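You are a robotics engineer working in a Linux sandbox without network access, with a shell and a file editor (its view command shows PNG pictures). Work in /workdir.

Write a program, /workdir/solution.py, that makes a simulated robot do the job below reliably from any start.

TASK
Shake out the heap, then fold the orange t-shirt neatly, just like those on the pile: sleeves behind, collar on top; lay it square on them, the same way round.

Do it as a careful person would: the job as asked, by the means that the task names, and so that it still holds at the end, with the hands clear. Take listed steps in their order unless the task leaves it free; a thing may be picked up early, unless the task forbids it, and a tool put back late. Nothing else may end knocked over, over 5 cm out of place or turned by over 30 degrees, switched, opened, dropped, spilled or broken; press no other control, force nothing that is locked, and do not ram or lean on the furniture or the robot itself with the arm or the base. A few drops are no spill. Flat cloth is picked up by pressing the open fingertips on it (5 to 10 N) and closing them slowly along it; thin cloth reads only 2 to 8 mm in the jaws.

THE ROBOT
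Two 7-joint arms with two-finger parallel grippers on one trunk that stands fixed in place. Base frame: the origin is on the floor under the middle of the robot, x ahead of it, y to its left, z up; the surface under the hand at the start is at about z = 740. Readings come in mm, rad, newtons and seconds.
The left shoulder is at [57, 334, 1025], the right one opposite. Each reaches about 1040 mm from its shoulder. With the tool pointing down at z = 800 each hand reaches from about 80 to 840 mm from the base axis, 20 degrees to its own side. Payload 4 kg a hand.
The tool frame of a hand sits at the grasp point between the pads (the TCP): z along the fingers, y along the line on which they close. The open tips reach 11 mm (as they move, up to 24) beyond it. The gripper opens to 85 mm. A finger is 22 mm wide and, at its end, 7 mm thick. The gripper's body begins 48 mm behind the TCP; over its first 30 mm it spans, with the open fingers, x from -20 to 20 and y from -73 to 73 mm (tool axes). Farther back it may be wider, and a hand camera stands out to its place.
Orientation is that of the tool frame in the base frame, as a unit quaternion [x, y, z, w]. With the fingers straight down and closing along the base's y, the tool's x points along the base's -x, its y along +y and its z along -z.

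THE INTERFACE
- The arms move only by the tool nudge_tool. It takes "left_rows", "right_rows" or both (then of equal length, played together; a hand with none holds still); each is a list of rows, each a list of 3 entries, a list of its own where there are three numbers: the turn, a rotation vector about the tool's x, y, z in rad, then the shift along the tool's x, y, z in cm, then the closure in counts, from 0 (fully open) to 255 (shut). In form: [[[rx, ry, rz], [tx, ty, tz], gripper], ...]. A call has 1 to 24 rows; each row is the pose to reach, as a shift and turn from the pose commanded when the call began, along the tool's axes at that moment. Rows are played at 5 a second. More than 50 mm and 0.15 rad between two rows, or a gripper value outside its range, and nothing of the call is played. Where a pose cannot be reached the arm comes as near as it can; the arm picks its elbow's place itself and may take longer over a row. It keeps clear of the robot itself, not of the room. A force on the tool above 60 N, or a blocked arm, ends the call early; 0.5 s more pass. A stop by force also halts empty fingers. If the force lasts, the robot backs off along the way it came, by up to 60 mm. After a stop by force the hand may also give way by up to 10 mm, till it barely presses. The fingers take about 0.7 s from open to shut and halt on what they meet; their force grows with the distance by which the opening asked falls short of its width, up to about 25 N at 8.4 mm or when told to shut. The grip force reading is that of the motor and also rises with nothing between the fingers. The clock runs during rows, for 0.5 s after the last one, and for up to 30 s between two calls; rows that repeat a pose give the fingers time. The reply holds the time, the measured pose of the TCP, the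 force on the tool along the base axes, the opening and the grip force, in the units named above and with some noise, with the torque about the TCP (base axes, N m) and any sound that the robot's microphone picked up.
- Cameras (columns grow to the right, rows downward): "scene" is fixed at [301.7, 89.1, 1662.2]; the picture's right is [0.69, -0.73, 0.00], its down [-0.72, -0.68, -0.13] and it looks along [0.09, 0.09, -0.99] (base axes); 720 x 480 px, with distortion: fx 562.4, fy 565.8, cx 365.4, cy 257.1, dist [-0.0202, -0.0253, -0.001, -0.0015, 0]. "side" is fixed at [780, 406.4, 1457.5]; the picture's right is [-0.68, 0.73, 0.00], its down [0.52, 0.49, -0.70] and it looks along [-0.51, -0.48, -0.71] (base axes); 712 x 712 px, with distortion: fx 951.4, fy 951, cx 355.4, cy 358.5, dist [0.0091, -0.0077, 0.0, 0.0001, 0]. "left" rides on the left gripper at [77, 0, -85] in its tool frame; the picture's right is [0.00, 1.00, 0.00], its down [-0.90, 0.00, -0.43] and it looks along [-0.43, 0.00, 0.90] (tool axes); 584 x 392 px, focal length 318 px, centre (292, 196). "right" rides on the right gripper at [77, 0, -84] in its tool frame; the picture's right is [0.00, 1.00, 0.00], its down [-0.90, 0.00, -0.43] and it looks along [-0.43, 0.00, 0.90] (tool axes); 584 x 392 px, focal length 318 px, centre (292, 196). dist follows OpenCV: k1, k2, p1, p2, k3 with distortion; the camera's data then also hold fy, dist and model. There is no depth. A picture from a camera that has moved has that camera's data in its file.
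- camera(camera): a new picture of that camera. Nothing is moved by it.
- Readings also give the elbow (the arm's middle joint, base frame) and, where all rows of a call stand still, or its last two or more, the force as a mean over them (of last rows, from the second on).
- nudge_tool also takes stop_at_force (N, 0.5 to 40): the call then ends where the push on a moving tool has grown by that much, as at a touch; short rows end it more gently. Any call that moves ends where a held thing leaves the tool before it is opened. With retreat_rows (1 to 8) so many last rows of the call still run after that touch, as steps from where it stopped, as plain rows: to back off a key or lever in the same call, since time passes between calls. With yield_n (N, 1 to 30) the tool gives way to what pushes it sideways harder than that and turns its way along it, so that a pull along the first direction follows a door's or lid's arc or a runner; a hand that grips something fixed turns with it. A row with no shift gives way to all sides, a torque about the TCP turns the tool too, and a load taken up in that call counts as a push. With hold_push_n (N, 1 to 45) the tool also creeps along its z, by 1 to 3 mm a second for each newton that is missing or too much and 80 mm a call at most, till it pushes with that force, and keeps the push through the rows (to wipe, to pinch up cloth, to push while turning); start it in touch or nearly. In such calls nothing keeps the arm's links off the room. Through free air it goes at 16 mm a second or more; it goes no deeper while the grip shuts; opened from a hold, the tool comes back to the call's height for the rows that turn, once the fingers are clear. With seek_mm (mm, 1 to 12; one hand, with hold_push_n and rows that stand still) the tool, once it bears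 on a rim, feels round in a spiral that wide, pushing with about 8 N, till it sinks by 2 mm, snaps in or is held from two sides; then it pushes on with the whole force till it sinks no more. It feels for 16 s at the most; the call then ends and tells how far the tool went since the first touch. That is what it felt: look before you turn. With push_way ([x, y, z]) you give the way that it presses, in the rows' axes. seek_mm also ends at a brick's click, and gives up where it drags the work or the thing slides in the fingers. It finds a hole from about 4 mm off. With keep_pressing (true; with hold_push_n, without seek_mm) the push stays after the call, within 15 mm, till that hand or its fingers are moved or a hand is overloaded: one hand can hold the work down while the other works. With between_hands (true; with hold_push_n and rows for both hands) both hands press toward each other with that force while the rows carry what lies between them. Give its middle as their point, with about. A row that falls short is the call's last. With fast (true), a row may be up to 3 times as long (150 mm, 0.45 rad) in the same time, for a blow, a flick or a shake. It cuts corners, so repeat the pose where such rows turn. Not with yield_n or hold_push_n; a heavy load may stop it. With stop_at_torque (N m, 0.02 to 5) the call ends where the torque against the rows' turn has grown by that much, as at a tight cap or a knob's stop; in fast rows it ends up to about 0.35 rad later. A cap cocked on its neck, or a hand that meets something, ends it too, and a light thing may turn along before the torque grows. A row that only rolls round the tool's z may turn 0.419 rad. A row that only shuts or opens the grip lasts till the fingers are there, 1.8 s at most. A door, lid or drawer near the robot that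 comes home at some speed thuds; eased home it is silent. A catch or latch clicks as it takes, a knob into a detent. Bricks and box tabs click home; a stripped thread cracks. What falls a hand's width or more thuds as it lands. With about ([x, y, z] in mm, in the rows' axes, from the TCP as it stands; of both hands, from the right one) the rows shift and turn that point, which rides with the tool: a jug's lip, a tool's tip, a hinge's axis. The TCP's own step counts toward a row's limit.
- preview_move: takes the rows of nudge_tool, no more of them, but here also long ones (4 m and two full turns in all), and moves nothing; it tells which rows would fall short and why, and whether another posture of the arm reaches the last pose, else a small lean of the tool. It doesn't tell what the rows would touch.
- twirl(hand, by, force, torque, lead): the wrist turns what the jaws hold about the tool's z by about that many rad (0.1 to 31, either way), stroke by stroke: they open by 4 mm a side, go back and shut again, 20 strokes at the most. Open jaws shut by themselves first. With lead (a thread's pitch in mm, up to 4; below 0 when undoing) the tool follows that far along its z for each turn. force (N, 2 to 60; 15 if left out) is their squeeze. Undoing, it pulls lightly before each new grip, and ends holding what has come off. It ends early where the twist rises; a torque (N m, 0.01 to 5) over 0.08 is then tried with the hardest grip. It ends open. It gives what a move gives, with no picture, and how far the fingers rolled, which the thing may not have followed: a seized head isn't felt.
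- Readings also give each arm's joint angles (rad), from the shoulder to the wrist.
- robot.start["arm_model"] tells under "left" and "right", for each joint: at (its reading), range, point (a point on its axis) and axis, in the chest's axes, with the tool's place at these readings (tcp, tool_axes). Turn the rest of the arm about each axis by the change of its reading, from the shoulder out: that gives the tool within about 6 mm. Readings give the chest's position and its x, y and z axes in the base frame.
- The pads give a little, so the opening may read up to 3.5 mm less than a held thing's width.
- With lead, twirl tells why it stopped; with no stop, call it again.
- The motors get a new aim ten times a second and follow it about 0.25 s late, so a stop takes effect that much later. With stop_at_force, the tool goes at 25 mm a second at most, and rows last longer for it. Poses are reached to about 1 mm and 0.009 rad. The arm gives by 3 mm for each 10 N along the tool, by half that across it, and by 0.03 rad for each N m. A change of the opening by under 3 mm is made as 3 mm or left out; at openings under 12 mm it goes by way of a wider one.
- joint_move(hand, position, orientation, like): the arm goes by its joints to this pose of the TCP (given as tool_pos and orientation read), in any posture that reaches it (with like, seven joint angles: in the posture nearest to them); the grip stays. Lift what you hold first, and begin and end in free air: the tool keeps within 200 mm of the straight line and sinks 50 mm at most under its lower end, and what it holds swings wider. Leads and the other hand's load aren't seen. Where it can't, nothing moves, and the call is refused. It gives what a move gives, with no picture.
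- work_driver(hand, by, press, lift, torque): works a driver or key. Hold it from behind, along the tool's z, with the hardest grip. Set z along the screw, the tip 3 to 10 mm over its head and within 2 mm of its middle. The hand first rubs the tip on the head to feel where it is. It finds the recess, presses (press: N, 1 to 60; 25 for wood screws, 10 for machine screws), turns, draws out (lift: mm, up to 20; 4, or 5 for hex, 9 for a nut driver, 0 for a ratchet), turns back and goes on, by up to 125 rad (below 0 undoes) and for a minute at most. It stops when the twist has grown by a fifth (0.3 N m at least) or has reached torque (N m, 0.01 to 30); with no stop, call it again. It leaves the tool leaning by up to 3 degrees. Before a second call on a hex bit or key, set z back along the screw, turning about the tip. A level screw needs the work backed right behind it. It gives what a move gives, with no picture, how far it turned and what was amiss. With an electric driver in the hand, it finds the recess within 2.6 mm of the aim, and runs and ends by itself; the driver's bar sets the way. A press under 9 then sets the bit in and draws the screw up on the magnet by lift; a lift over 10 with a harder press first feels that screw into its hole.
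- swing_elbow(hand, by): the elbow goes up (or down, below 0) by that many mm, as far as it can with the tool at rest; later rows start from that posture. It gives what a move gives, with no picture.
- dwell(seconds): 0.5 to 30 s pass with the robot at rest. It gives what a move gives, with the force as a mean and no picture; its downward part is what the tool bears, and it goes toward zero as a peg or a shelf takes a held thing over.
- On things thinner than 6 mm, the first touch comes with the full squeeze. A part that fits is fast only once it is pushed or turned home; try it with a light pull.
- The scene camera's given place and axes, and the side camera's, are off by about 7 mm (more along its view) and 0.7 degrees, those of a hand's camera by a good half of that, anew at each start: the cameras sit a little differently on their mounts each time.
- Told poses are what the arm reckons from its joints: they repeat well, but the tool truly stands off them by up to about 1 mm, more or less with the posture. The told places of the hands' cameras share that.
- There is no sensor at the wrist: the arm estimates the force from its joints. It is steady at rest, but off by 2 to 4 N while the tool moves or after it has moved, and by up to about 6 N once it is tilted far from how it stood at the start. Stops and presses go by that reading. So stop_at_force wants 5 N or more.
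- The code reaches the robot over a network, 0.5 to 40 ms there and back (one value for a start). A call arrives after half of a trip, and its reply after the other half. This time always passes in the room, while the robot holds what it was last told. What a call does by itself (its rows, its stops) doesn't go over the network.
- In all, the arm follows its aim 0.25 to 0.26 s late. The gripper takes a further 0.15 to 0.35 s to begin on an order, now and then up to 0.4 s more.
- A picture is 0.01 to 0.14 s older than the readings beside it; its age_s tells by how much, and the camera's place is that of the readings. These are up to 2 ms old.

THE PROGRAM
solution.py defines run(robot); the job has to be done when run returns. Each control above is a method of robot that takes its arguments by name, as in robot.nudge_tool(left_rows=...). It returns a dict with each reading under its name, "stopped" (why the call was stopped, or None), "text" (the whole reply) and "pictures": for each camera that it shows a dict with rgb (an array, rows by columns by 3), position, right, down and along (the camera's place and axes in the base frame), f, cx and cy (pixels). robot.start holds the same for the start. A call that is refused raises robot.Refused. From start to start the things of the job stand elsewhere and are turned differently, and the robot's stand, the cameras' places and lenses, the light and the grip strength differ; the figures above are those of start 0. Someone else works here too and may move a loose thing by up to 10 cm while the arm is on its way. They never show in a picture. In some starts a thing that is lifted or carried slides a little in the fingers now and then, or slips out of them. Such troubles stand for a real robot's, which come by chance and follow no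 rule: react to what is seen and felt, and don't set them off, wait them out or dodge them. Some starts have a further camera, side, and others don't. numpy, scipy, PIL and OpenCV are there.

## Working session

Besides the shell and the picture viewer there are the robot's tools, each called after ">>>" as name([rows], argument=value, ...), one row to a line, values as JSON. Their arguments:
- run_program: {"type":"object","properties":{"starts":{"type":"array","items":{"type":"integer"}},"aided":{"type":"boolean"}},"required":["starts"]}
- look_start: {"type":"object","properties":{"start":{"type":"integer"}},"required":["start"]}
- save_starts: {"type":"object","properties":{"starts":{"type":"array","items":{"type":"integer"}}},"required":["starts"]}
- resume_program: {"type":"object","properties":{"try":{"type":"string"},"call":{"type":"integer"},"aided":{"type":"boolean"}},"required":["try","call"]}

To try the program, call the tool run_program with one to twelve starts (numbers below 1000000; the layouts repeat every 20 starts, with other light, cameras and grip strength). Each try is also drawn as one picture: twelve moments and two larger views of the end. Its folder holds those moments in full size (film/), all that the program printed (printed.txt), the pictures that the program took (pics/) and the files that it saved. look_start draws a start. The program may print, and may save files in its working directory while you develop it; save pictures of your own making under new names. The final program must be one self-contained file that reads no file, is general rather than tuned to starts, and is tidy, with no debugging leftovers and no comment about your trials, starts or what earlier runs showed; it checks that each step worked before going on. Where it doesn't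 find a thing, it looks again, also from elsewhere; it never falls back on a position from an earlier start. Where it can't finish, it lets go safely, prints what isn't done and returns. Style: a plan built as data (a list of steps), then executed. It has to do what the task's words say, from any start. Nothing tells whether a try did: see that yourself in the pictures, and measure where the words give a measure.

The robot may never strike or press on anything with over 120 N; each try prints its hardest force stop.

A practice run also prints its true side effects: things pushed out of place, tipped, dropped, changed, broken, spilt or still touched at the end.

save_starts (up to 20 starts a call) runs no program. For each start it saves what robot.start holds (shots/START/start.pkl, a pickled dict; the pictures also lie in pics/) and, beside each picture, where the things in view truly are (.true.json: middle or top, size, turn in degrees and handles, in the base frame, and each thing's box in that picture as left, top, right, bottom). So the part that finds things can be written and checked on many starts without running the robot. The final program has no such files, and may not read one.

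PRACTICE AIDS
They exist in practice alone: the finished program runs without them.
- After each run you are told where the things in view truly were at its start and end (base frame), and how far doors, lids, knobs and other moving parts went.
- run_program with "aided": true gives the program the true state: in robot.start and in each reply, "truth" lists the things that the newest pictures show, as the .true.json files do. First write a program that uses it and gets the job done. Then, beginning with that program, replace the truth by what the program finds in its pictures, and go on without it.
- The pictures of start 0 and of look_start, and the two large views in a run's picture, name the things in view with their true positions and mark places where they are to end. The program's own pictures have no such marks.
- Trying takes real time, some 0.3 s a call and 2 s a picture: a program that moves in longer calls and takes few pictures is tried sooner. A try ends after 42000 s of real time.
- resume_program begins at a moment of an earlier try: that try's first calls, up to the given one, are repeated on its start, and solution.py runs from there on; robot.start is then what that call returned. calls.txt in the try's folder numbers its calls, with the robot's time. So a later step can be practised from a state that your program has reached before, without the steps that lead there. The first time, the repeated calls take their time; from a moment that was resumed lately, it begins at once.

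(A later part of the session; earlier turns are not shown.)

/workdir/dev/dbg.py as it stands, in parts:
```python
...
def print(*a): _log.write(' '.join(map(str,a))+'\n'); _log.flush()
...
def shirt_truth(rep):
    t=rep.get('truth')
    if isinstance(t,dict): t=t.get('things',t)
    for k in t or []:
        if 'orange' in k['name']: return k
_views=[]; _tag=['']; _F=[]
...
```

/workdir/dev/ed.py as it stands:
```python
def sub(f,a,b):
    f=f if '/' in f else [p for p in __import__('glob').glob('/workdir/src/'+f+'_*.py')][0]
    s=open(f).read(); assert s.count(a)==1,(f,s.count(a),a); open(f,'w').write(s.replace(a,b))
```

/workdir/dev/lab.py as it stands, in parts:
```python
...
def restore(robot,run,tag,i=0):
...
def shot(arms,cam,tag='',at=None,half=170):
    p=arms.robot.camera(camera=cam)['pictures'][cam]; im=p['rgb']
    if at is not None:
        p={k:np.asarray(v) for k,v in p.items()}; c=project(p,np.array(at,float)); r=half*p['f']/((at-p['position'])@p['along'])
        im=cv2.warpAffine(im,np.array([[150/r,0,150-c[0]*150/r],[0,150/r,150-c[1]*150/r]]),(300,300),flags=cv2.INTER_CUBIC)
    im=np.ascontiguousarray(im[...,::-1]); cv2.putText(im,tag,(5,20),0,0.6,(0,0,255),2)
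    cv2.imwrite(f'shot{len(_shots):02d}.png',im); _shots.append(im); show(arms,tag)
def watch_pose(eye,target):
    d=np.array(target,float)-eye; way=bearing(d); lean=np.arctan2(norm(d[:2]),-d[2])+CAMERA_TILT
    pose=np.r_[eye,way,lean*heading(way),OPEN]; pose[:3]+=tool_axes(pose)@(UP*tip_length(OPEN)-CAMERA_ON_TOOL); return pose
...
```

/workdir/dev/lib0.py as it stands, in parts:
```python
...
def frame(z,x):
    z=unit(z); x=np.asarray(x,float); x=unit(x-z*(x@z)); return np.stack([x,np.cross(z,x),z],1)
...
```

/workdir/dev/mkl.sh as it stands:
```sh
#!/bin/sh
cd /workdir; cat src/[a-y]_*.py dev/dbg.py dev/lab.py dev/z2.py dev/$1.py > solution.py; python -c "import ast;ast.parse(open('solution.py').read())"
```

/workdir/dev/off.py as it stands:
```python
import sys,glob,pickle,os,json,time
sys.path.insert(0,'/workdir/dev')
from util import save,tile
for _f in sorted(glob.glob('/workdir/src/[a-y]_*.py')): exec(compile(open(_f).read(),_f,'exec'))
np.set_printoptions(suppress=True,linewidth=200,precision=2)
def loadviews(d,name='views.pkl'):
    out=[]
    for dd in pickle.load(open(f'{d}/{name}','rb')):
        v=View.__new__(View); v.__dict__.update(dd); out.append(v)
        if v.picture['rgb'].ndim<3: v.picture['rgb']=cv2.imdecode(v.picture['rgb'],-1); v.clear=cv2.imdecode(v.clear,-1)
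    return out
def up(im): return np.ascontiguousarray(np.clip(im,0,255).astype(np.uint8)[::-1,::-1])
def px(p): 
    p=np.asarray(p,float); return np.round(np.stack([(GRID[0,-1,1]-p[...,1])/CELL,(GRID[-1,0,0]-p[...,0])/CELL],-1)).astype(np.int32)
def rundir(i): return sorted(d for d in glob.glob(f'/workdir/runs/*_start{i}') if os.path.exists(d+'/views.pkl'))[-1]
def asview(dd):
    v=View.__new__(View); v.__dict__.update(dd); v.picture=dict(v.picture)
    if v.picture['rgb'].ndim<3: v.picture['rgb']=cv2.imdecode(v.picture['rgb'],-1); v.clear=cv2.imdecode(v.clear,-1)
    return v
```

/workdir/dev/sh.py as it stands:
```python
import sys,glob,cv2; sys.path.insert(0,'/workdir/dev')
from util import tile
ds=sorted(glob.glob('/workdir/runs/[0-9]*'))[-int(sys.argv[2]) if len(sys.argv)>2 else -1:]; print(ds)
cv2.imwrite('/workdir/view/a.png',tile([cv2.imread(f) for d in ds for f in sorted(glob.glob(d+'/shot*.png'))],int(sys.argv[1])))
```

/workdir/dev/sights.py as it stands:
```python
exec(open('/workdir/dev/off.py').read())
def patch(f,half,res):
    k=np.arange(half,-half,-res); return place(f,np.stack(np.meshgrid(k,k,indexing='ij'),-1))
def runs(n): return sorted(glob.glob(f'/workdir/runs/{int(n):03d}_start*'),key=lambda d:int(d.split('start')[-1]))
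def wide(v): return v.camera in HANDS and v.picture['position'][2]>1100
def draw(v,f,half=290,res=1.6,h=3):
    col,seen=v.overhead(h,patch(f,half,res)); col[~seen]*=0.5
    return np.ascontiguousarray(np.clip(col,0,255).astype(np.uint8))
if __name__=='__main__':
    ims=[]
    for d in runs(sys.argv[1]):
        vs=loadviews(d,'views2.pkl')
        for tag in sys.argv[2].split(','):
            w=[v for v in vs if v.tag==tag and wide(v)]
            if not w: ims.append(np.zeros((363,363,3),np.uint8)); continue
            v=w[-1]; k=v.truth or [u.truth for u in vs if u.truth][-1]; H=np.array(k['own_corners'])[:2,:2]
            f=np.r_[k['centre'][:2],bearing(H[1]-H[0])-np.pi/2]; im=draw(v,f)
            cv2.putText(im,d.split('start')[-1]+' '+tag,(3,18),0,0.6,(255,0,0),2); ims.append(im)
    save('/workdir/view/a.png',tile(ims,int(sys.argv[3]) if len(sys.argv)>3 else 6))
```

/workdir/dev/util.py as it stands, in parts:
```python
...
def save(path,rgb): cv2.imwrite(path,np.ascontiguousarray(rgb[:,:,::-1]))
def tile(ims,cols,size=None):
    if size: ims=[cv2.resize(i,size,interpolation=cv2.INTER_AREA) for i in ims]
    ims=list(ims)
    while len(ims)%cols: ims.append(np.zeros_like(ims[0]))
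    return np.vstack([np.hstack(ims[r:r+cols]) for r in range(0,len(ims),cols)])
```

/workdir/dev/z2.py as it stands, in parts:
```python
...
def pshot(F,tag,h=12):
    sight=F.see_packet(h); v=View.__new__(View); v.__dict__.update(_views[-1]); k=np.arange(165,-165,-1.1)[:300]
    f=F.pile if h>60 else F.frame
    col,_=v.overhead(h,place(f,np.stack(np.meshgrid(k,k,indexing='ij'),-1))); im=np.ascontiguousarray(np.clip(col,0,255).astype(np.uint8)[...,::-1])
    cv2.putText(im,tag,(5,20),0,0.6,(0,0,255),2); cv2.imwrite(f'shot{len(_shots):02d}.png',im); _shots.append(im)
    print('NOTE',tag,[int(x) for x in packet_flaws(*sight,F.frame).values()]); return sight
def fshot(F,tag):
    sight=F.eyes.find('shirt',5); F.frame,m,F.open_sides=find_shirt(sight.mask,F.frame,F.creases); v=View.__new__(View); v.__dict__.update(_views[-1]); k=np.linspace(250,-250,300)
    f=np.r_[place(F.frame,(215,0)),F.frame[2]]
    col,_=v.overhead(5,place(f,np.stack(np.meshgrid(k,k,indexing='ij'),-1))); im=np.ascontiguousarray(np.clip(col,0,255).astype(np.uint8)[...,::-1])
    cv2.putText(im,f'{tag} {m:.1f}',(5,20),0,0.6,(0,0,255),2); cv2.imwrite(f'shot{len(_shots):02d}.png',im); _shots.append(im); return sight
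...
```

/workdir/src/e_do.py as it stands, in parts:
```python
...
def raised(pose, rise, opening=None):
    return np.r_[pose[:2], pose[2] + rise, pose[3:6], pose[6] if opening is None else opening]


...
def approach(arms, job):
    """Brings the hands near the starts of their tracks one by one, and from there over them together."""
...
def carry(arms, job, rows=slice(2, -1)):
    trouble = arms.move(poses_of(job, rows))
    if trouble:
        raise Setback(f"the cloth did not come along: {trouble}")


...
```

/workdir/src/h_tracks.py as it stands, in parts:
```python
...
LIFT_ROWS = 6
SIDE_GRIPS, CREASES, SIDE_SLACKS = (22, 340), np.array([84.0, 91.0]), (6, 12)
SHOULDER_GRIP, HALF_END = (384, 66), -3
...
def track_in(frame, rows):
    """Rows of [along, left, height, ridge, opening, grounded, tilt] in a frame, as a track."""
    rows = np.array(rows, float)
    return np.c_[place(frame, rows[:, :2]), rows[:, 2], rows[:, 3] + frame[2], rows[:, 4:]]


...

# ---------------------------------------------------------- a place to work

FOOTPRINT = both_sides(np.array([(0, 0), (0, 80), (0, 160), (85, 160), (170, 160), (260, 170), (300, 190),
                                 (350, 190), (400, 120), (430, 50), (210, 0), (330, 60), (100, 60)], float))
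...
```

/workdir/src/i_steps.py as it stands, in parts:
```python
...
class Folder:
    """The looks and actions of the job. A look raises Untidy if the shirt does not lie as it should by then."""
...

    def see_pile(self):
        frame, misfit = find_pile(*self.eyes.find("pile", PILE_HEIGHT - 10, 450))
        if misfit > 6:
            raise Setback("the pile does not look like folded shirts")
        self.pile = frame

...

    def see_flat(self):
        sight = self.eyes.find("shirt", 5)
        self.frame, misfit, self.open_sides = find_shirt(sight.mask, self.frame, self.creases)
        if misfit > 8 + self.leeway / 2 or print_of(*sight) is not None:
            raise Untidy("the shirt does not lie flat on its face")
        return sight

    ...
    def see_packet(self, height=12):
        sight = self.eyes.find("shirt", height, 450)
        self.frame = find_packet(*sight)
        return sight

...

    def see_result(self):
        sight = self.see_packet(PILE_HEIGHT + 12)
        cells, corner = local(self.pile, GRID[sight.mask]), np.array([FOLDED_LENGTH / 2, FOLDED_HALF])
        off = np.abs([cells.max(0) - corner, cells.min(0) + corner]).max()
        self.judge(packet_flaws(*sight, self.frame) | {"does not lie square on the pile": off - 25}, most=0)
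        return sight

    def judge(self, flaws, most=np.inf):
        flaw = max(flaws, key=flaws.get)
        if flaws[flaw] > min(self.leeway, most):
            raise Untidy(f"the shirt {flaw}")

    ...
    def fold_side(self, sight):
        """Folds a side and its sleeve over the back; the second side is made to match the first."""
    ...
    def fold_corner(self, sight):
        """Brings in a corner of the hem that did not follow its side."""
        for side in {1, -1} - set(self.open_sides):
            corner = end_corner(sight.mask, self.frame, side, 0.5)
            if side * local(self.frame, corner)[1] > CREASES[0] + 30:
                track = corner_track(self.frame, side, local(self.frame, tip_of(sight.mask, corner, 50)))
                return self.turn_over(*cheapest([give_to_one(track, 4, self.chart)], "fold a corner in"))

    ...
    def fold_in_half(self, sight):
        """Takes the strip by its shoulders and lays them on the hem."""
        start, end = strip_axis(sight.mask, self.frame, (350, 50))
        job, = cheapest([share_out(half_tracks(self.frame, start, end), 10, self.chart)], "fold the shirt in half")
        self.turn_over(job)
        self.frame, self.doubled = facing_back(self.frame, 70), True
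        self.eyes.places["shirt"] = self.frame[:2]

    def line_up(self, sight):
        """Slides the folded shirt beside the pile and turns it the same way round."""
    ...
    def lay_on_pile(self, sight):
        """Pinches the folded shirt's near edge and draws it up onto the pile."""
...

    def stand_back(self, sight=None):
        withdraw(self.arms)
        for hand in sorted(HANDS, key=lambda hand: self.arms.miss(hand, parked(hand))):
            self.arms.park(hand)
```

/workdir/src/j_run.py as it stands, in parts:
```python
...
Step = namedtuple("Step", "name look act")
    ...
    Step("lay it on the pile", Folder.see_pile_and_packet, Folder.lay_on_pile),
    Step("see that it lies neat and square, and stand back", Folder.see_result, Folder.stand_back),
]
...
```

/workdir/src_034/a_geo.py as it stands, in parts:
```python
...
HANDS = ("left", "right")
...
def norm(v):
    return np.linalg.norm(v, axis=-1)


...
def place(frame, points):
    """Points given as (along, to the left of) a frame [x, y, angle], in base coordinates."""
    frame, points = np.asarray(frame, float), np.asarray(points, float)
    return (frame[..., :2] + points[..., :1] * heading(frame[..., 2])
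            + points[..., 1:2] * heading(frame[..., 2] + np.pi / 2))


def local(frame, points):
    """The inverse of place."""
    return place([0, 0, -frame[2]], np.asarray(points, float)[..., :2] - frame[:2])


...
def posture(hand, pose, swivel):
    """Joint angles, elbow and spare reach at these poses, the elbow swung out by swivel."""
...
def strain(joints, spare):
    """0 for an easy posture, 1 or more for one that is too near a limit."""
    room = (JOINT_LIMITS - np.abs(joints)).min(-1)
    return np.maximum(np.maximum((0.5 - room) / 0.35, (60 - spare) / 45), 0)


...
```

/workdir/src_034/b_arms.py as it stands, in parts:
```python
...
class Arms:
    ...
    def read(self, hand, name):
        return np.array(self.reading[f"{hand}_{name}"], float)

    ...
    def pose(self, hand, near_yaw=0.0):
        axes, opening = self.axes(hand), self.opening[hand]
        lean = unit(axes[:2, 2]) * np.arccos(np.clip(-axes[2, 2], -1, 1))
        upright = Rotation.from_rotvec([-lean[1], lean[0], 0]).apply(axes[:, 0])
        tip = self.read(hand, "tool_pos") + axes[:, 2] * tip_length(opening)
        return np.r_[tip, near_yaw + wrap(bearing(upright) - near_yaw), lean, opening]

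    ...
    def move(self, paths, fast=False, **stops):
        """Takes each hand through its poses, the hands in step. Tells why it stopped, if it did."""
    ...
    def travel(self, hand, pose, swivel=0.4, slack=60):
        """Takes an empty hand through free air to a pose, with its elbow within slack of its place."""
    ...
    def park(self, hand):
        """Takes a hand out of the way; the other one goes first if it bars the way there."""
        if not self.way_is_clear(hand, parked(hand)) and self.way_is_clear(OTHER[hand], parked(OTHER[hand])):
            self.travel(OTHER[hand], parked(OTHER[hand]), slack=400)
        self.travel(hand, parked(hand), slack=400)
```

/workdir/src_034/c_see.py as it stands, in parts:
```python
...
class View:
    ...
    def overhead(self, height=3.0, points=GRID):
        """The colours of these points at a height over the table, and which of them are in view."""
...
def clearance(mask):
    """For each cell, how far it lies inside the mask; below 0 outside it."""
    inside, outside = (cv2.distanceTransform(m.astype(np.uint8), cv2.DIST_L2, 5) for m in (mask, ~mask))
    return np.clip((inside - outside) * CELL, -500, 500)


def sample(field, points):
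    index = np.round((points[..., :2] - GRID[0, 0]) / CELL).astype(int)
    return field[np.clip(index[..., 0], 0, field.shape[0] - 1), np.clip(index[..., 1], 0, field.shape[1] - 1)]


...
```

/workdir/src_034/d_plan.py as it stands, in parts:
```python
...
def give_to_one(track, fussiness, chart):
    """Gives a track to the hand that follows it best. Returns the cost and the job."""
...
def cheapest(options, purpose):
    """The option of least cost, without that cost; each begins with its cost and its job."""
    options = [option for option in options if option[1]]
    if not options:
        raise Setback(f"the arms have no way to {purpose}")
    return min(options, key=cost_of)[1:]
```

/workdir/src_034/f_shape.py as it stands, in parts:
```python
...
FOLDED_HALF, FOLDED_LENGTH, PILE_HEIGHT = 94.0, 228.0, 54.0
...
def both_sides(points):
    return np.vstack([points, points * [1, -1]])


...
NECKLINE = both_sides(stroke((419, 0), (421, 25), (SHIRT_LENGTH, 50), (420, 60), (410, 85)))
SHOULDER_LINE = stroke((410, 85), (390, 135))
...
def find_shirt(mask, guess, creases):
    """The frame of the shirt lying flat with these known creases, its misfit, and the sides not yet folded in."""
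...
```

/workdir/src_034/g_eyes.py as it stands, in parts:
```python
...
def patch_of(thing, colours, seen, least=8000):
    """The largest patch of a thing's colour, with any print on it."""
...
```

>>> resume_program(try="034_start80", call=64, aided=true)

```text
start 80: the program ran to its end; ended at 279 s after 33 calls; force stops 0; side effects: none; picture: runs/039_start80/film.png
truly, at the start (base frame, mm): small orange t-shirt middle [448.0, 87.0, 772.0], its own corners (two of the hem, then the upper outer ends) [[527.0, 84.0, 741.0], [454.0, 83.0, 741.0], [408.0, 190.0, 741.0], [496.0, 5.0, 741.0]], the middle of its top edge [366.0, 118.0, 745.0], 20% lying open; squeezer cone middle [451.0, 319.0, 773.0], turned -87.0 degrees; pip ring middle [538.0, 324.0, 759.0], turned -87.0 degrees; squeezer beaker middle [490.0, 425.0, 787.0], turned -87.0 degrees; squeezer cover middle [641.0, 326.0, 785.0], turned -87.0 degrees; squeezer board middle [553.0, 381.0, 746.0], turned -87.0 degrees; squeezer strainer middle [615.0, 437.0, 765.0], turned -87.0 degrees; folded teal t-shirt middle [460.0, -328.0, 783.0], turned -82.0 degrees; folded blue t-shirt middle [472.0, -320.0, 762.0], turned -85.0 degrees; linen board middle [465.0, -322.0, 746.0], turned -84.0 degrees
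truly, at the end (base frame, mm): small orange t-shirt middle [681.0, -3.0, 748.0], its own corners (two of the hem, then the upper outer ends) [[852.0, -143.0, 758.0], [794.0, -199.0, 760.0], [594.0, 70.0, 772.0], [654.0, 67.0, 759.0]], the middle of its top edge [555.0, 148.0, 742.0], 53% lying open; squeezer beaker middle [490.0, 425.0, 787.0], turned -87.0 degrees; squeezer cone middle [451.0, 319.0, 773.0], turned -87.0 degrees; pip ring middle [538.0, 324.0, 759.0], turned -87.0 degrees; squeezer board middle [553.0, 381.0, 746.0], turned -87.0 degrees; squeezer strainer middle [615.0, 437.0, 765.0], turned -87.0 degrees; squeezer cover middle [641.0, 326.0, 785.0], turned -87.0 degrees
```

```bash
cd /workdir && python dev/sh.py 5 && cat $(ls -d runs/0* | tail -1)/log.txt | grep -v '^\[' | cut -c1-160
```

```text
['/workdir/runs/039_start80']
cost 0.7 fold a sleeve in
JOB l [784. 193.] [-3.14  0.    0.    0.45] lean 0.19>0.35
flat [ 829.51 -162.27    2.31] 2.4236417 [1] L [150. 155. 158. 158. 159. 206. 213. 182.] R [126. 143. 117.  93.  90.  89.  91.  91.]
cost 0.8 fold a corner in
JOB l [899. -33.] [-3.14  0.    0.    0.45] lean 0.79>0.81
flat [ 829.06 -167.49    2.3 ] 2.9705684 [1] L [151. 158. 158. 159. 160. 205. 214. 181.] R [80. 74. 78. 88. 89. 92. 94. 97.]
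JOB l [479. -78.] [0.   0.   0.   0.45] lean 0.07>0.35 r [ 708. -247.] [0.   0.   0.   0.45] lean 0.07>0.22
flat [ 827.83 -171.9     2.29] 2.967901 [] L [90. 90. 93. 92. 91. 89. 88. 88.] R [80. 75. 78. 89. 90. 90. 95. 95.]
```

View /workdir/view/a.png

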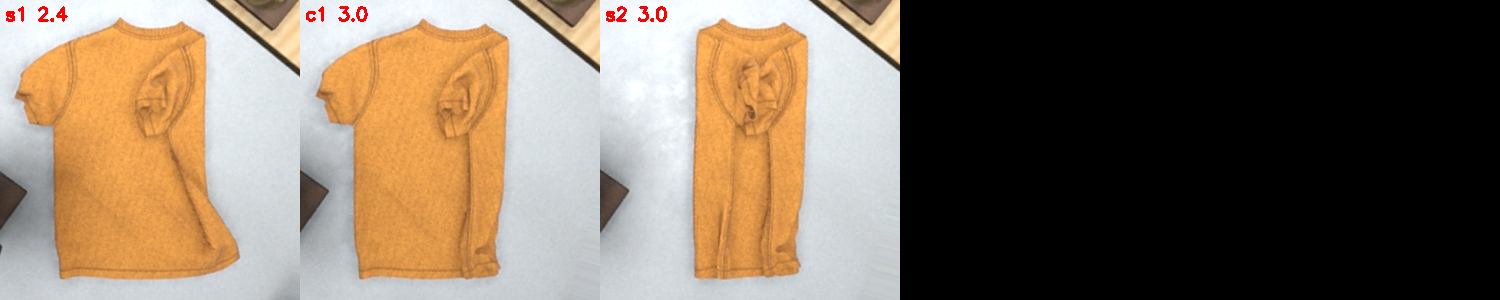

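```bash
cd /workdir && cat > dev/z1.py <<'E'
SIDE_GRIPS=(22,318)
def _run(robot):
    F,sight=restore(robot,'034_start80','fold_side'); A=F.arms; F.open_sides=[1,-1]
    F.fold_side(sight); sight=fshot(F,'s1'); F.fold_corner(sight); sight=fshot(F,'c1'); F.fold_side(sight); sight=fshot(F,'s2')
    F.fold_in_half(sight); sight=pshot(F,'packet'); F.line_up(sight); sight=pshot(F,'lined')
    F.lay_on_pile(sight); pshot(F,'end',66); print(_views[-1]['truth'])
E
sh dev/mkl.sh z1
```

```text
(no output)
```

>>> resume_program(try="034_start80", call=64, aided=true)

```text
start 80: the program ran to its end; ended at 337 s after 62 calls; force stops 0; side effects: none; picture: runs/040_start80/film.png
truly, at the start (base frame, mm): small orange t-shirt middle [448.0, 87.0, 772.0], its own corners (two of the hem, then the upper outer ends) [[527.0, 84.0, 741.0], [454.0, 83.0, 741.0], [408.0, 190.0, 741.0], [496.0, 5.0, 741.0]], the middle of its top edge [366.0, 118.0, 745.0], 20% lying open; squeezer cone middle [451.0, 319.0, 773.0], turned -87.0 degrees; pip ring middle [538.0, 324.0, 759.0], turned -87.0 degrees; squeezer beaker middle [490.0, 425.0, 787.0], turned -87.0 degrees; squeezer cover middle [641.0, 326.0, 785.0], turned -87.0 degrees; squeezer board middle [553.0, 381.0, 746.0], turned -87.0 degrees; squeezer strainer middle [615.0, 437.0, 765.0], turned -87.0 degrees; folded teal t-shirt middle [460.0, -328.0, 783.0], turned -82.0 degrees; folded blue t-shirt middle [472.0, -320.0, 762.0], turned -85.0 degrees; linen board middle [465.0, -322.0, 746.0], turned -84.0 degrees
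truly, at the end (base frame, mm): small orange t-shirt middle [447.0, -333.0, 809.0], its own corners (two of the hem, then the upper outer ends) [[504.0, -240.0, 808.0], [530.0, -364.0, 808.0], [499.0, -375.0, 810.0], [466.0, -322.0, 811.0]], the middle of its top edge [555.0, -317.0, 795.0], 28% lying open; folded teal t-shirt middle [460.0, -328.0, 783.0], turned -82.0 degrees; folded blue t-shirt middle [472.0, -320.0, 762.0], turned -85.0 degrees; squeezer beaker middle [490.0, 425.0, 787.0], turned -87.0 degrees; linen board middle [465.0, -322.0, 746.0], turned -84.0 degrees; squeezer cone middle [451.0, 319.0, 773.0], turned -87.0 degrees; pip ring middle [538.0, 324.0, 759.0], turned -87.0 degrees; squeezer board middle [553.0, 381.0, 746.0], turned -87.0 degrees; squeezer strainer middle [615.0, 437.0, 765.0], turned -87.0 degrees; squeezer cover middle [641.0, 326.0, 785.0], turned -87.0 degrees
```

```bash
cd /workdir && python dev/sh.py 6 && cat $(ls -d runs/0* | tail -1)/log.txt | grep -E 'NOTE|name|!' | cut -c1-600
```

```text
['/workdir/runs/040_start80']
NOTE packet [-19, -18, -16, -7, -22, -23]
NOTE lined [-21, -26, -13, -9, -24, -21]
NOTE end [-16, -14, -23, -9, -20, -21]
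{'name': 'small orange t-shirt', 'centre': [447.0, -333.0, 809.0], 'corners': [[336.0, -261.0, 802.0], [380.0, -444.0, 801.0], [554.0, -411.0, 795.0], [531.0, -217.0, 808.0]], 'top_z': 841.0, 'own_corners': [[504.0, -240.0, 808.0], [530.0, -364.0, 808.0], [499.0, -375.0, 810.0], [466.0, -322.0, 811.0]], 'lies_open': 0.28, 'neck': [555.0, -317.0, 795.0]}
```

View /workdir/view/a.png

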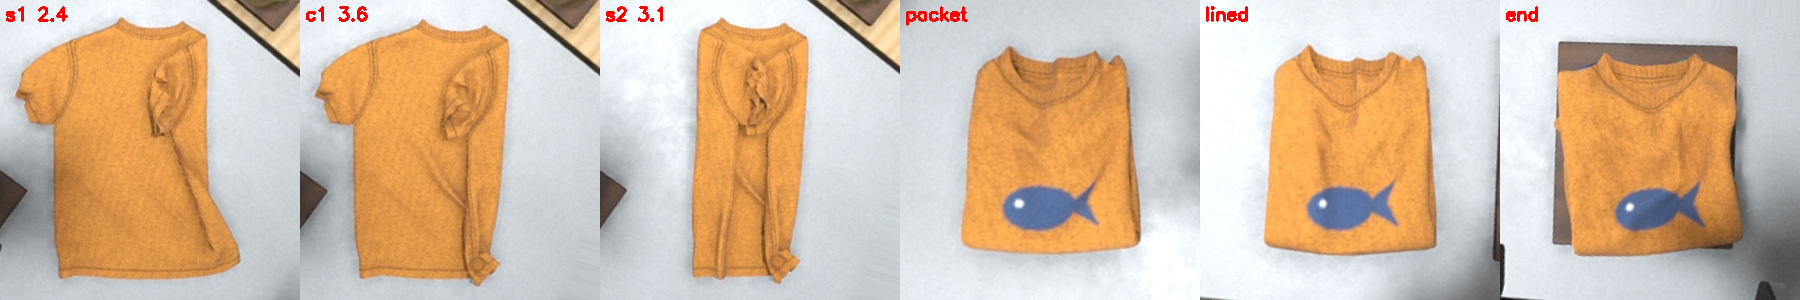

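```bash
cd /workdir && cat > dev/k5.py <<'E'
import pickle,glob,sys
for n in sys.argv[1].split(','):
  for d in sorted(glob.glob(f'/workdir/runs/{int(n):03d}_start*')):
    vs=pickle.load(open(d+'/views2.pkl','rb')); o=[]
    for tag in ('make_room','line_up','lay_on_pile','stand_back'):
        w=[v['truth'] for v in vs if v['tag']==tag and v['truth']]
        o.append(int(w[-1]['top_z']-(794 if tag=='stand_back' else 740)) if w else None)
    print(d.split('start')[-1],o,end='; ')
E
python dev/k5.py 33,34
```

```text
80 [None, None, None, None]; 81 [39, 46, 46, 53]; 82 [37, 41, 41, 53]; 83 [35, 37, 37, 40]; 84 [37, 32, 32, 47]; 85 [45, 42, 42, 48]; 86 [40, 43, 43, 44]; 87 [48, 45, 45, 44]; 88 [39, 39, 39, 48]; 89 [37, 39, 39, 50]; 90 [39, 53, None, None]; 94 [41, 34, 34, 43]; 80 [39, 38, 38, 47]; 82 [36, 57, 57, 52]; 87 [43, 40, 40, 50]; 90 [45, 39, 39, 51]; 91 [39, 36, 36, 46]; 92 [43, 45, 45, 43]; 93 [41, 39, 39, 44]; 95 [45, 38, 38, 38]; 96 [37, 37, 37, 53]; 97 [41, 37, 37, 51]; 98 [40, 41, 41, 45]; 99 [35, 37, 37, 52]; 
```

```bash
cd /workdir && ls runs/040_start80/film | tail -5; python -c "
import cv2,glob
im=cv2.imread('runs/040_start80/film.png'); print(im.shape); h=im.shape[0]; cv2.imwrite('view/a.png',im[int(h*0.55):])"
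```

```text
07_284s.png
08_300s.png
09_317s.png
10_336s.png
11_337s.png
(1000, 1280, 3)
```

View /workdir/view/a.png

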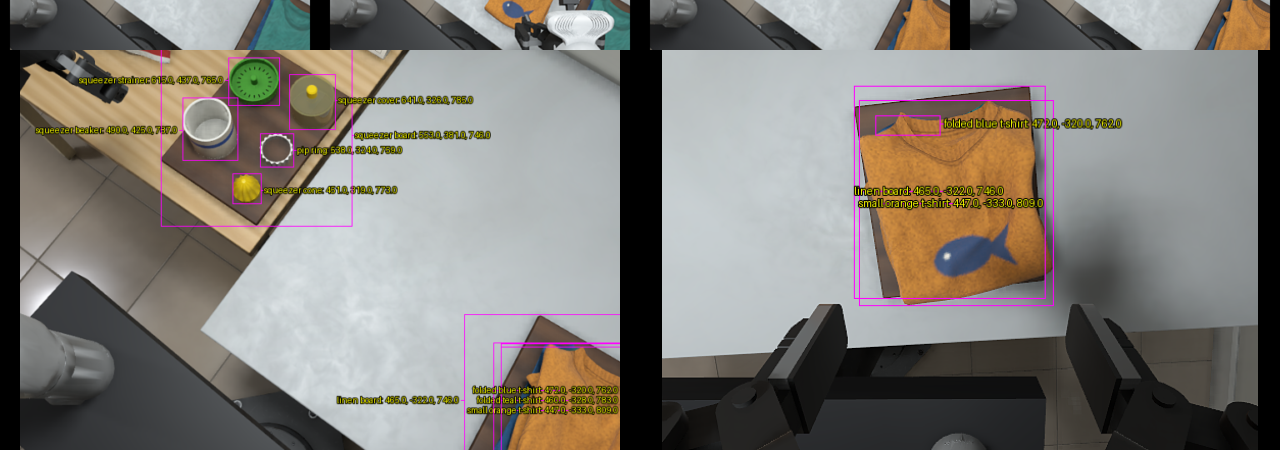

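```bash
cd /workdir && tail -3 runs/040_start80/calls.txt; cat >> dev/z2.py <<'E'
def topz(A,cam):
    k=shirt_truth(A.robot.camera(camera=cam)); return k and (k['top_z'],k['centre'])
def oblique(F,hand,tag,rel):
    A=F.arms; t=np.r_[F.pile[:2],810]; A.travel(hand,watch_pose(np.r_[place(F.pile,rel),990],t),slack=400); shot(A,hand,tag,t,140); print('NOTE',tag,topz(A,hand))
def pat(F,hand,at,ridge,z=None,force=6):
    A=F.arms; pose=np.r_[place(F.pile,at),865,F.pile[2]+ridge,0,0,60]
    A.move({hand:pose},fast=True); A.move({hand:[raised(pose,-r) for r in range(20,62,5)]},stop_at_force=force); print('NOTE pat',at,A.pose(hand)[2],A.read(hand,'ft_force')); A.move({hand:pose}); print('NOTE',topz(A,hand))
E
cat > dev/z1.py <<'E'
def _run(robot):
    F,sight=restore(robot,'034_start80','stand_back'); A=F.arms
    oblique(F,'right','a',(-230,0)); oblique(F,'right','b',(-130,-220))
    A.travel('right',np.r_[F.pile[:2],950,F.pile[2],0,0,60],slack=400)
    for at in ((0,-50),(60,-50),(-60,-50),(50,0),(0,45),(-60,45)): pat(F,'right',at,0)
    oblique(F,'right','a',(-230,0)); oblique(F,'right','b',(-130,-220)); F.eyes.places['shirt']=F.pile[:2]; pshot(F,'end',66)
E
sh dev/mkl.sh z1
```

```text
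124 335.5 s nudge_tool
125 336.9 s nudge_tool
126 336.9 s camera
```

>>> resume_program(try="040_start80", call=126, aided=true)

```text
start 80: the program crashed; ended at 339 s after 2 calls; force stops 0; side effects: none; picture: runs/041_start80/film.png
truly, at the start (base frame, mm): small orange t-shirt middle [448.0, 87.0, 772.0], its own corners (two of the hem, then the upper outer ends) [[527.0, 84.0, 741.0], [454.0, 83.0, 741.0], [408.0, 190.0, 741.0], [496.0, 5.0, 741.0]], the middle of its top edge [366.0, 118.0, 745.0], 20% lying open; squeezer cone middle [451.0, 319.0, 773.0], turned -87.0 degrees; pip ring middle [538.0, 324.0, 759.0], turned -87.0 degrees; squeezer beaker middle [490.0, 425.0, 787.0], turned -87.0 degrees; squeezer cover middle [641.0, 326.0, 785.0], turned -87.0 degrees; squeezer board middle [553.0, 381.0, 746.0], turned -87.0 degrees; squeezer strainer middle [615.0, 437.0, 765.0], turned -87.0 degrees; folded teal t-shirt middle [460.0, -328.0, 783.0], turned -82.0 degrees; folded blue t-shirt middle [472.0, -320.0, 762.0], turned -85.0 degrees; linen board middle [465.0, -322.0, 746.0], turned -84.0 degrees
truly, at the end (base frame, mm): small orange t-shirt middle [447.0, -333.0, 809.0], its own corners (two of the hem, then the upper outer ends) [[504.0, -240.0, 808.0], [530.0, -364.0, 808.0], [499.0, -375.0, 810.0], [466.0, -322.0, 811.0]], the middle of its top edge [555.0, -317.0, 795.0], 28% lying open; folded teal t-shirt middle [460.0, -328.0, 783.0], turned -82.0 degrees; folded blue t-shirt middle [472.0, -320.0, 762.0], turned -85.0 degrees; linen board middle [465.0, -322.0, 746.0], turned -84.0 degrees; squeezer beaker middle [490.0, 425.0, 787.0], turned -87.0 degrees; squeezer cone middle [451.0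, 319.0, 773.0], turned -87.0 degrees; pip ring middle [538.0, 324.0, 759.0], turned -87.0 degrees; squeezer board middle [553.0, 381.0, 746.0], turned -87.0 degrees; squeezer strainer middle [615.0, 437.0, 765.0], turned -87.0 degrees; squeezer cover middle [641.0, 326.0, 785.0], turned -87.0 degrees
Traceback (most recent call last):
  File "solution.py", line 241, in travel
    self.reading = self.robot.joint_move(
                   ~~~~~~~~~~~~~~~~~~~~~^
Refused: it found no way there; nothing moved

During handling of the above exception, another exception occurred:

Traceback (most recent call last):
  File "solution.py", line 1575, in run
    try: _run(robot)
         ~~~~^^^^^^^
  File "solution.py", line 1653, in _run
    oblique(F,'right','a',(-230,0)); oblique(F,'right','b',(-130,-220))
    ~~~~~~~^^^^^^^^^^^^^^^^^^^^^^^^
  File "solution.py", line 1647, in oblique
    A=F.arms; t=np.r_[F.pile[:2],810]; A.travel(hand,watch_pose(np.r_[place(F.pile,rel),990],t),slack=400); shot(A,hand,tag,t,140); print('NOTE',tag,topz(A,hand))
                                       ~~~~~~~~^^^^^^^^^^^^^^^^^^^^^^^^^^^^^^^^^^^^^^^^^^^^^^^^^^^^^^^^^^^
  File "solution.py", line 246, in travel
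    raise Setback(f"the {hand} arm found no way: {refusal}")
<run_path>.Setback: the right arm found no way: it found no way there; nothing moved
```

```bash
cd /workdir && python dev/sh.py 6 && cat $(ls -d runs/0* | tail -1)/log.txt | grep -E 'NOTE|name' | cut -c1-200
```

```text
['/workdir/runs/041_start80']Traceback (most recent call last):
  File "/workdir/dev/sh.py", line 4, in <module>
    cv2.imwrite('/workdir/view/a.png',tile([cv2.imread(f) for d in ds for f in sorted(glob.glob(d+'/shot*.png'))],int(sys.argv[1])))
                                      ~~~~^^^^^^^^^^^^^^^^^^^^^^^^^^^^^^^^^^^^^^^^^^^^^^^^^^^^^^^^^^^^^^^^^^^^^^^^^^^^^^^^^^^^^^^^^
  File "/workdir/dev/util.py", line 31, in tile
    return np.vstack([np.hstack(ims[r:r+cols]) for r in range(0,len(ims),cols)])
           ~~~~~~~~~^^^^^^^^^^^^^^^^^^^^^^^^^^^^^^^^^^^^^^^^^^^^^^^^^^^^^^^^^^^^
    return _nx.concatenate(arrs, 0, dtype=dtype, casting=casting)
           ~~~~~~~~~~~~~~~^^^^^^^^^^^^^^^^^^^^^^^^^^^^^^^^^^^^^^^
ValueError: need at least one array to concatenate
```

```bash
cd /workdir && python - <<'E'
exec(open('/workdir/dev/off.py').read()); exec(open('dev/lab.py').read())
pile=pickle.load(open('runs/034_start80/state.pkl','rb'))[2]; t=np.r_[pile[:2],810]
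for hand in HANDS:
  for rel in [(0,250),(-100,230),(-180,160),(0,-250),(100,-230),(-100,-200),(250,0),(180,-160)]:
    p=watch_pose(np.r_[place(pile,rel),950],t); j,e,s=posture(hand,p,0.4); print(hand,rel,strain(j,s).round(1),end=' | ')
E
sed -i 's/place(F.pile,rel),990/place(F.pile,rel),950/' dev/z2.py
```

```text
left (0, 250) 1.0 | left (-100, 230) 1.3 | left (-180, 160) 0.9 | left (0, -250) 12.4 | left (100, -230) 12.9 | left (-100, -200) 10.1 | left (250, 0) 8.6 | left (180, -160) 12.1 | right (0, 250) 1.7 | right (-100, 230) 1.5 | right (-180, 160) 1.0 | right (0, -250) 1.6 | right (100, -230) 3.1 | right (-100, -200) 0.2 | right (250, 0) 4.7 | right (180, -160) 3.7 | 
```

```bash
cd /workdir && cat > dev/z1.py <<'E'
def _run(robot):
    F,sight=restore(robot,'034_start80','stand_back'); A=F.arms
    oblique(F,'right','a',(-100,-200)); oblique(F,'left','b',(-20,300))
    A.park('left'); A.travel('right',np.r_[F.pile[:2],950,F.pile[2],0,0,60],slack=400)
    for at in ((0,-50),(60,-50),(-60,-50),(50,0),(0,45),(-60,45)): pat(F,'right',at,0)
    oblique(F,'right','a',(-100,-200)); oblique(F,'left','b',(-20,300)); F.eyes.places['shirt']=F.pile[:2]; pshot(F,'end',66)
E
sh dev/mkl.sh z1
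```

```text
(no output)
```

>>> resume_program(try="040_start80", call=126, aided=true)

```text
start 80: the program ran to its end; ended at 445 s after 43 calls; force stops 0; side effects: none; picture: runs/042_start80/film.png
truly, at the start (base frame, mm): small orange t-shirt middle [448.0, 87.0, 772.0], its own corners (two of the hem, then the upper outer ends) [[527.0, 84.0, 741.0], [454.0, 83.0, 741.0], [408.0, 190.0, 741.0], [496.0, 5.0, 741.0]], the middle of its top edge [366.0, 118.0, 745.0], 20% lying open; squeezer cone middle [451.0, 319.0, 773.0], turned -87.0 degrees; pip ring middle [538.0, 324.0, 759.0], turned -87.0 degrees; squeezer beaker middle [490.0, 425.0, 787.0], turned -87.0 degrees; squeezer cover middle [641.0, 326.0, 785.0], turned -87.0 degrees; squeezer board middle [553.0, 381.0, 746.0], turned -87.0 degrees; squeezer strainer middle [615.0, 437.0, 765.0], turned -87.0 degrees; folded teal t-shirt middle [460.0, -328.0, 783.0], turned -82.0 degrees; folded blue t-shirt middle [472.0, -320.0, 762.0], turned -85.0 degrees; linen board middle [465.0, -322.0, 746.0], turned -84.0 degrees
truly, at the end (base frame, mm): small orange t-shirt middle [444.0, -334.0, 806.0], its own corners (two of the hem, then the upper outer ends) [[504.0, -240.0, 808.0], [528.0, -370.0, 803.0], [495.0, -378.0, 808.0], [468.0, -324.0, 805.0]], the middle of its top edge [556.0, -320.0, 795.0], 30% lying open; folded teal t-shirt middle [460.0, -328.0, 783.0], turned -82.0 degrees; folded blue t-shirt middle [472.0, -320.0, 762.0], turned -85.0 degrees; squeezer beaker middle [490.0, 425.0, 787.0], turned -87.0 degrees; linen board middle [465.0, -322.0, 746.0], turned -84.0 degrees; squeezer cone middle [451.0, 319.0, 773.0], turned -87.0 degrees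; pip ring middle [538.0, 324.0, 759.0], turned -87.0 degrees; squeezer board middle [553.0, 381.0, 746.0], turned -87.0 degrees; squeezer strainer middle [615.0, 437.0, 765.0], turned -87.0 degrees; squeezer cover middle [641.0, 326.0, 785.0], turned -87.0 degrees
```

```bash
cd /workdir && python dev/sh.py 6 && cat $(ls -d runs/0* | tail -1)/log.txt | grep -E 'NOTE|name' | cut -c1-200
```

```text
['/workdir/runs/042_start80']
NOTE a (841.0, [447.0, -333.0, 809.0])
NOTE b (841.0, [447.0, -333.0, 809.0])
NOTE pat (0, -50) 805.6582957331557 [1.2 0.6 1.3]
NOTE (833.0, [447.0, -334.0, 808.0])
NOTE pat (60, -50) 806.0587782699927 [0.9 1.3 2.8]
NOTE (833.0, [447.0, -334.0, 807.0])
NOTE pat (-60, -50) 805.2582216227395 [0.7 1.4 2.4]
NOTE (833.0, [447.0, -334.0, 807.0])
NOTE pat (50, 0) 805.1582216331767 [0.6 0.4 2.5]
NOTE (833.0, [447.0, -334.0, 807.0])
NOTE pat (0, 45) 805.4581846465202 [ 0.4 -0.2  2.2]
NOTE (832.0, [447.0, -334.0, 806.0])
NOTE pat (-60, 45) 804.9590752164595 [1.4 0.3 2.2]
NOTE (828.0, [447.0, -334.0, 806.0])
NOTE a (828.0, [447.0, -334.0, 806.0])
NOTE b (828.0, [447.0, -334.0, 806.0])
NOTE end [-20, -10, -27, -8, -23, -19]
```

View /workdir/view/a.png

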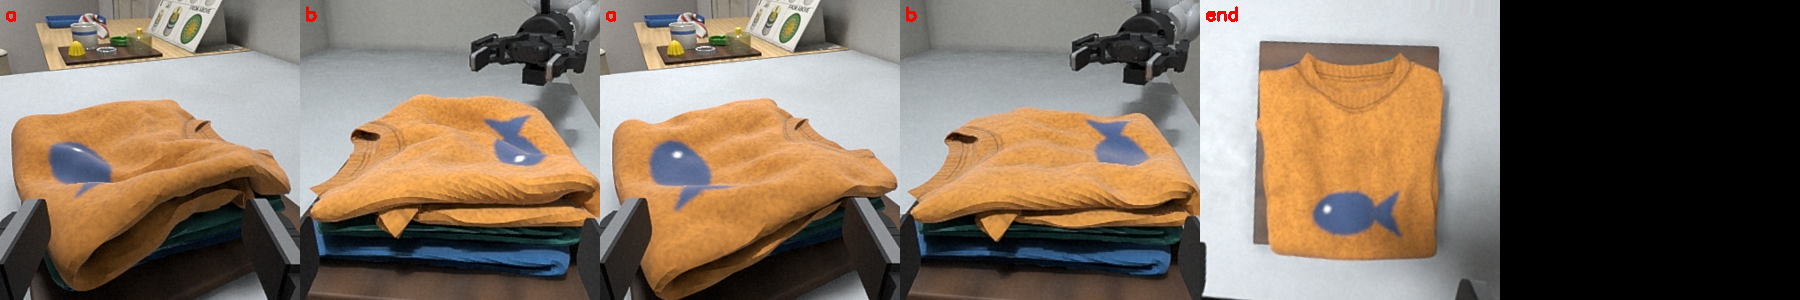

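```bash
cd /workdir && ls shots | head -30 | tr '\n' ' '; python - <<'E'
import json,glob
f=sorted(glob.glob('/workdir/shots/0/pics/*.true.json'))
for g in f:
    t=json.load(open(g)); t=t.get('things',t) if isinstance(t,dict) else t
    for k in t:
        if 'teal' in k['name']: print(k); break
    else: continue
    break
exec(open('/workdir/dev/sights.py').read().split("if __name__")[0])
for n in (33,34):
  for d in runs(n):
    vs=pickle.load(open(d+'/views2.pkl','rb')); w=[v for v in vs if v['tag']=='stand_back' and v['truth'] and v['look']]
    if not w: continue
    v=w[-1]; k=v['truth']; c=local(v['pile'],np.array(k['corners'])); print(d[-2:],'centre',local(v['pile'],k['centre']).round(),'along',c[:,0].min().round(),c[:,0].max().round(),'left',c[:,1].min().round(),c[:,1].max().round(),'neck',local(v['pile'],k['neck']).round())
E
```

```text
0 1 10 11 12 13 14 15 16 17 18 19 2 3 4 5 6 7 8 9 {'name': 'folded teal t-shirt', 'centre': [461.0, -328.0, 783.0], 'size': [189.0, 229.0, 21.0], 'yaw': -82.0, 'tilt': 0, 'foot_top_z': [773.0, 794.0]}
81 centre [-14.  -8.] along -115.0 124.0 left -100.0 83.0 neck [108.  -2.]
82 centre [-9. -3.] along -113.0 100.0 left -99.0 96.0 neck [100.   2.]
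83 centre [-7.  3.] along -108.0 92.0 left -97.0 95.0 neck [98. -9.]
84 centre [-1. -9.] along -101.0 109.0 left -110.0 87.0 neck [113. -20.]
85 centre [-12.  -5.] along -111.0 102.0 left -87.0 94.0 neck [100. -13.]
86 centre [-17.  -1.] along -107.0 99.0 left -86.0 93.0 neck [106.   5.]
87 centre [-14.   1.] along -110.0 96.0 left -85.0 84.0 neck [93. -2.]
88 centre [-7.  3.] along -99.0 100.0 left -94.0 93.0 neck [108.   6.]
89 centre [-8. -7.] along -108.0 111.0 left -96.0 79.0 neck [100. -13.]
94 centre [ -9. -12.] along -109.0 98.0 left -106.0 83.0 neck [ 99. -32.]
80 centre [-12.   3.] along -113.0 98.0 left -96.0 88.0 neck [109. -12.]
82 centre [ 0. 18.] along -105.0 88.0 left -76.0 133.0 neck [98. 34.]
87 centre [-8.  0.] along -103.0 115.0 left -88.0 91.0 neck [111.   3.]
90 centre [-9. -4.] along -108.0 108.0 left -94.0 93.0 neck [111.  -5.]
91 centre [-9.  1.] along -105.0 97.0 left -91.0 90.0 neck [106.  -0.]
92 centre [-9.  1.] along -110.0 102.0 left -95.0 102.0 neck [111.  21.]
93 centre [-9. -0.] along -111.0 97.0 left -101.0 102.0 neck [104.   2.]
95 centre [-10.   8.] along -105.0 107.0 left -91.0 99.0 neck [106.   3.]
96 centre [-14.   7.] along -126.0 93.0 left -90.0 129.0 neck [112.  17.]
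97 centre [-16.  -5.] along -121.0 95.0 left -99.0 91.0 neck [100.   8.]
98 centre [-6. -9.] along -106.0 92.0 left -121.0 108.0 neck [116. -23.]
99 centre [-12.  -5.] along -115.0 89.0 left -105.0 90.0 neck [99. -8.]
```

```bash
cd /workdir && cat > /tmp/e.py <<'E'
exec(open('dev/ed.py').read())
sub('h','(22, 340), np.array','(22, 320), np.array')
sub('h','''

# ---------------------------------------------------------- a place to work''','''

def pat_track(pile):
    """The track of open fingers that pat down what lies on the pile."""
    spots = [(-5, 48), (-70, 48), (-70, -48), (-5, -48), (55, -48), (55, 48)]
    return track_in(pile, [[*spot, PILE_HEIGHT + rise, 0, 52, 1, 0] for spot in spots for rise in (60, 8, 8, 60)])


# ---------------------------------------------------------- a place to work''')
sub('i','''    def see_result(self):
        sight = self.see_packet(PILE_HEIGHT + 12)
''','''    def see_on_pile(self):
        sight = self.see_packet(PILE_HEIGHT + 10)
        self.judge({"does not lie on the pile": norm(local(self.pile, self.frame)) - 40})
        return sight

    def see_result(self):
        sight = self.see_on_pile()
''')
sub('i','''    def stand_back(''','''    def pat(self, sight):
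        job, = cheapest([give_to_one(pat_track(self.pile), 1, self.chart)], "pat the shirt")
        approach(self.arms, job)
        carry(self.arms, job, slice(None))

    def stand_back(''')
sub('j','''    Step("see that it lies neat''','''    Step("pat it smooth", Folder.see_on_pile, Folder.pat),
    Step("see that it lies neat''')
E
python /tmp/e.py; cat > dev/k6.py <<'E'
exec(open('/workdir/dev/sights.py').read().split("if __name__")[0])
R=[]
for n in range(26,35):
  for d in runs(n):
    if not os.path.exists(d+'/views2.pkl'): continue
    vs=pickle.load(open(d+'/views2.pkl','rb')); w=[v for v in vs if v['tag']=='fold_side' and v.get('look')=='see_flat']
    if not w: continue
    v=asview(w[0]); m=patch_of('shirt',*v.overhead(5)); f,mis,o=find_shirt(m,v.frame,[])
    if len(o)<2 or mis>8: continue
    seen=v.overhead(5)[1]; P=place(f,np.vstack([NECKLINE,both_sides(SHOULDER_LINE)]))
    if not sample(seen,P).all(): continue
    dev=sample(clearance(m),P); tt=pickle.load(open(d+'/state.pkl','rb'))[1]
    im=np.ascontiguousarray(draw(v,np.r_[place(f,(215,0)),f[2]],250,500/220,5)[:110,:220]); cv2.putText(im,f"{d[-2:]} {dev.min():.0f} {sample(tt,P).min():.0f}",(60,90),0,0.5,(0,0,255),2)
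    R.append((dev.min(),im))
R.sort(key=cost_of); print([int(r[0]) for r in R]); save('/workdir/view/a.png',tile([r[1] for r in R[:24]],8))
E
python dev/k6.py
```

```text
[-27, -12, -12, -12, -8, -8, -8, -8, -7, -4, -4, -4, -4, -4, -4, -2, -2, -2, -2, -2, -2, -2]
```

View /workdir/view/a.png

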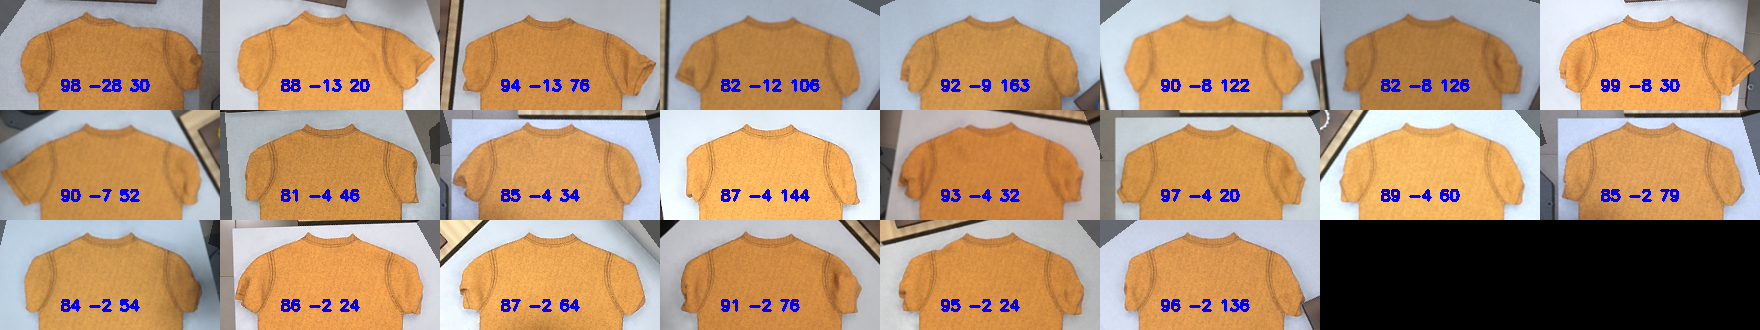

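```bash
cd /workdir && cat > dev/k7.py <<'E'
exec(open('/workdir/dev/sights.py').read().split("if __name__")[0])
ims=[]
for d in sys.argv[1].split(','):
    d='/workdir/runs/'+d; vs=pickle.load(open(d+'/views2.pkl','rb')); st=pickle.load(open(d+'/state.pkl','rb'))
    for tag in sys.argv[2].split(','):
        tag,i=(tag+':0').split(':')[:2]
        w=[v for v in vs if v['tag']==tag and v['look'] and v['look']!='see_pile']
        if len(w)<=int(i): continue
        v=asview(w[int(i)]); f=np.r_[place(v.frame,(215,0)),v.frame[2]]; half=400; N=400; im=np.ascontiguousarray(draw(v,f,half,2*half/N,0)[:N,:N])
        R=sample(st[0],patch(f,half,2*half/N))[:N,:N]; im[np.abs(R)<3]=(255,255,0)
        cv2.putText(im,d[-3:]+tag,(3,18),0,0.6,(255,0,0),2); ims.append(im)
save('/workdir/view/a.png',tile(ims,4))
E
python dev/k7.py 034_start98,033_start88 spread,fold_side; for r in 034_start98 033_start88; do grep -A12 -m1 '== spread' runs/$r/log.txt | cut -c1-170 | grep -E 'cost|JOB|carry|shake|!'; done
```

```text
cost 6.6 lift the shirt [374.   560.    -0.84]
JOB l [611. 633.] [0.   0.   0.   0.45] lean 0.00>0.00 r [354. 493.] [0.52 0.   0.   0.45] lean 0.64>0.40
[ 81] carry t 126.6 l p[ 750  360 1224] F[2.1, 1.3, -2.6] w3.7 r p[ 534  166 1221] F[1.3, 0.5, -0.7] w3.7
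[ 59] shake t 130.3 l p[ 750  360 1225] F[1.5, 0.4, -0.8] w3.7 r p[ 534  165 1225] F[0.3, 0.7, -0.9] w3.7
[ 88] carry t 135.2 l p[497 640 754] F[0.3, -0.1, -1.0] w3.7 r p[283 446 758] F[-0.3, -0.9, 0.3] w3.7
== shake_out
cost 8.2 lift the shirt {'left': (array([635., 167.]), array([-2.36, -0.3 ,  0.  ,  0.  ])), 'right': (array([ 351., -112.]), array([-1.83,  0.3 ,  0.  ,  0.45]))} [ 774.
[151] carry t 202.8 l p[ 358  -63 1226] F[0.5, 2.7, 0.2] w4.0 r p[ 654  205 1229] F[-3.8, 0.8, -0.8] w4.0
[ 42] shake t 206.1 l p[ 364  -57 1228] F[0.7, 0.6, 0.8] w4.0 r p[ 646  200 1229] F[-3.7, -0.3, -0.6] w4.0
[ 83] carry t 210.7 l p[ 617 -336  760] F[-0.3, 1.2, 1.3] w4.0 r p[902 -84 760] F[-3.5, 1.2, 0.1] w3.5
```

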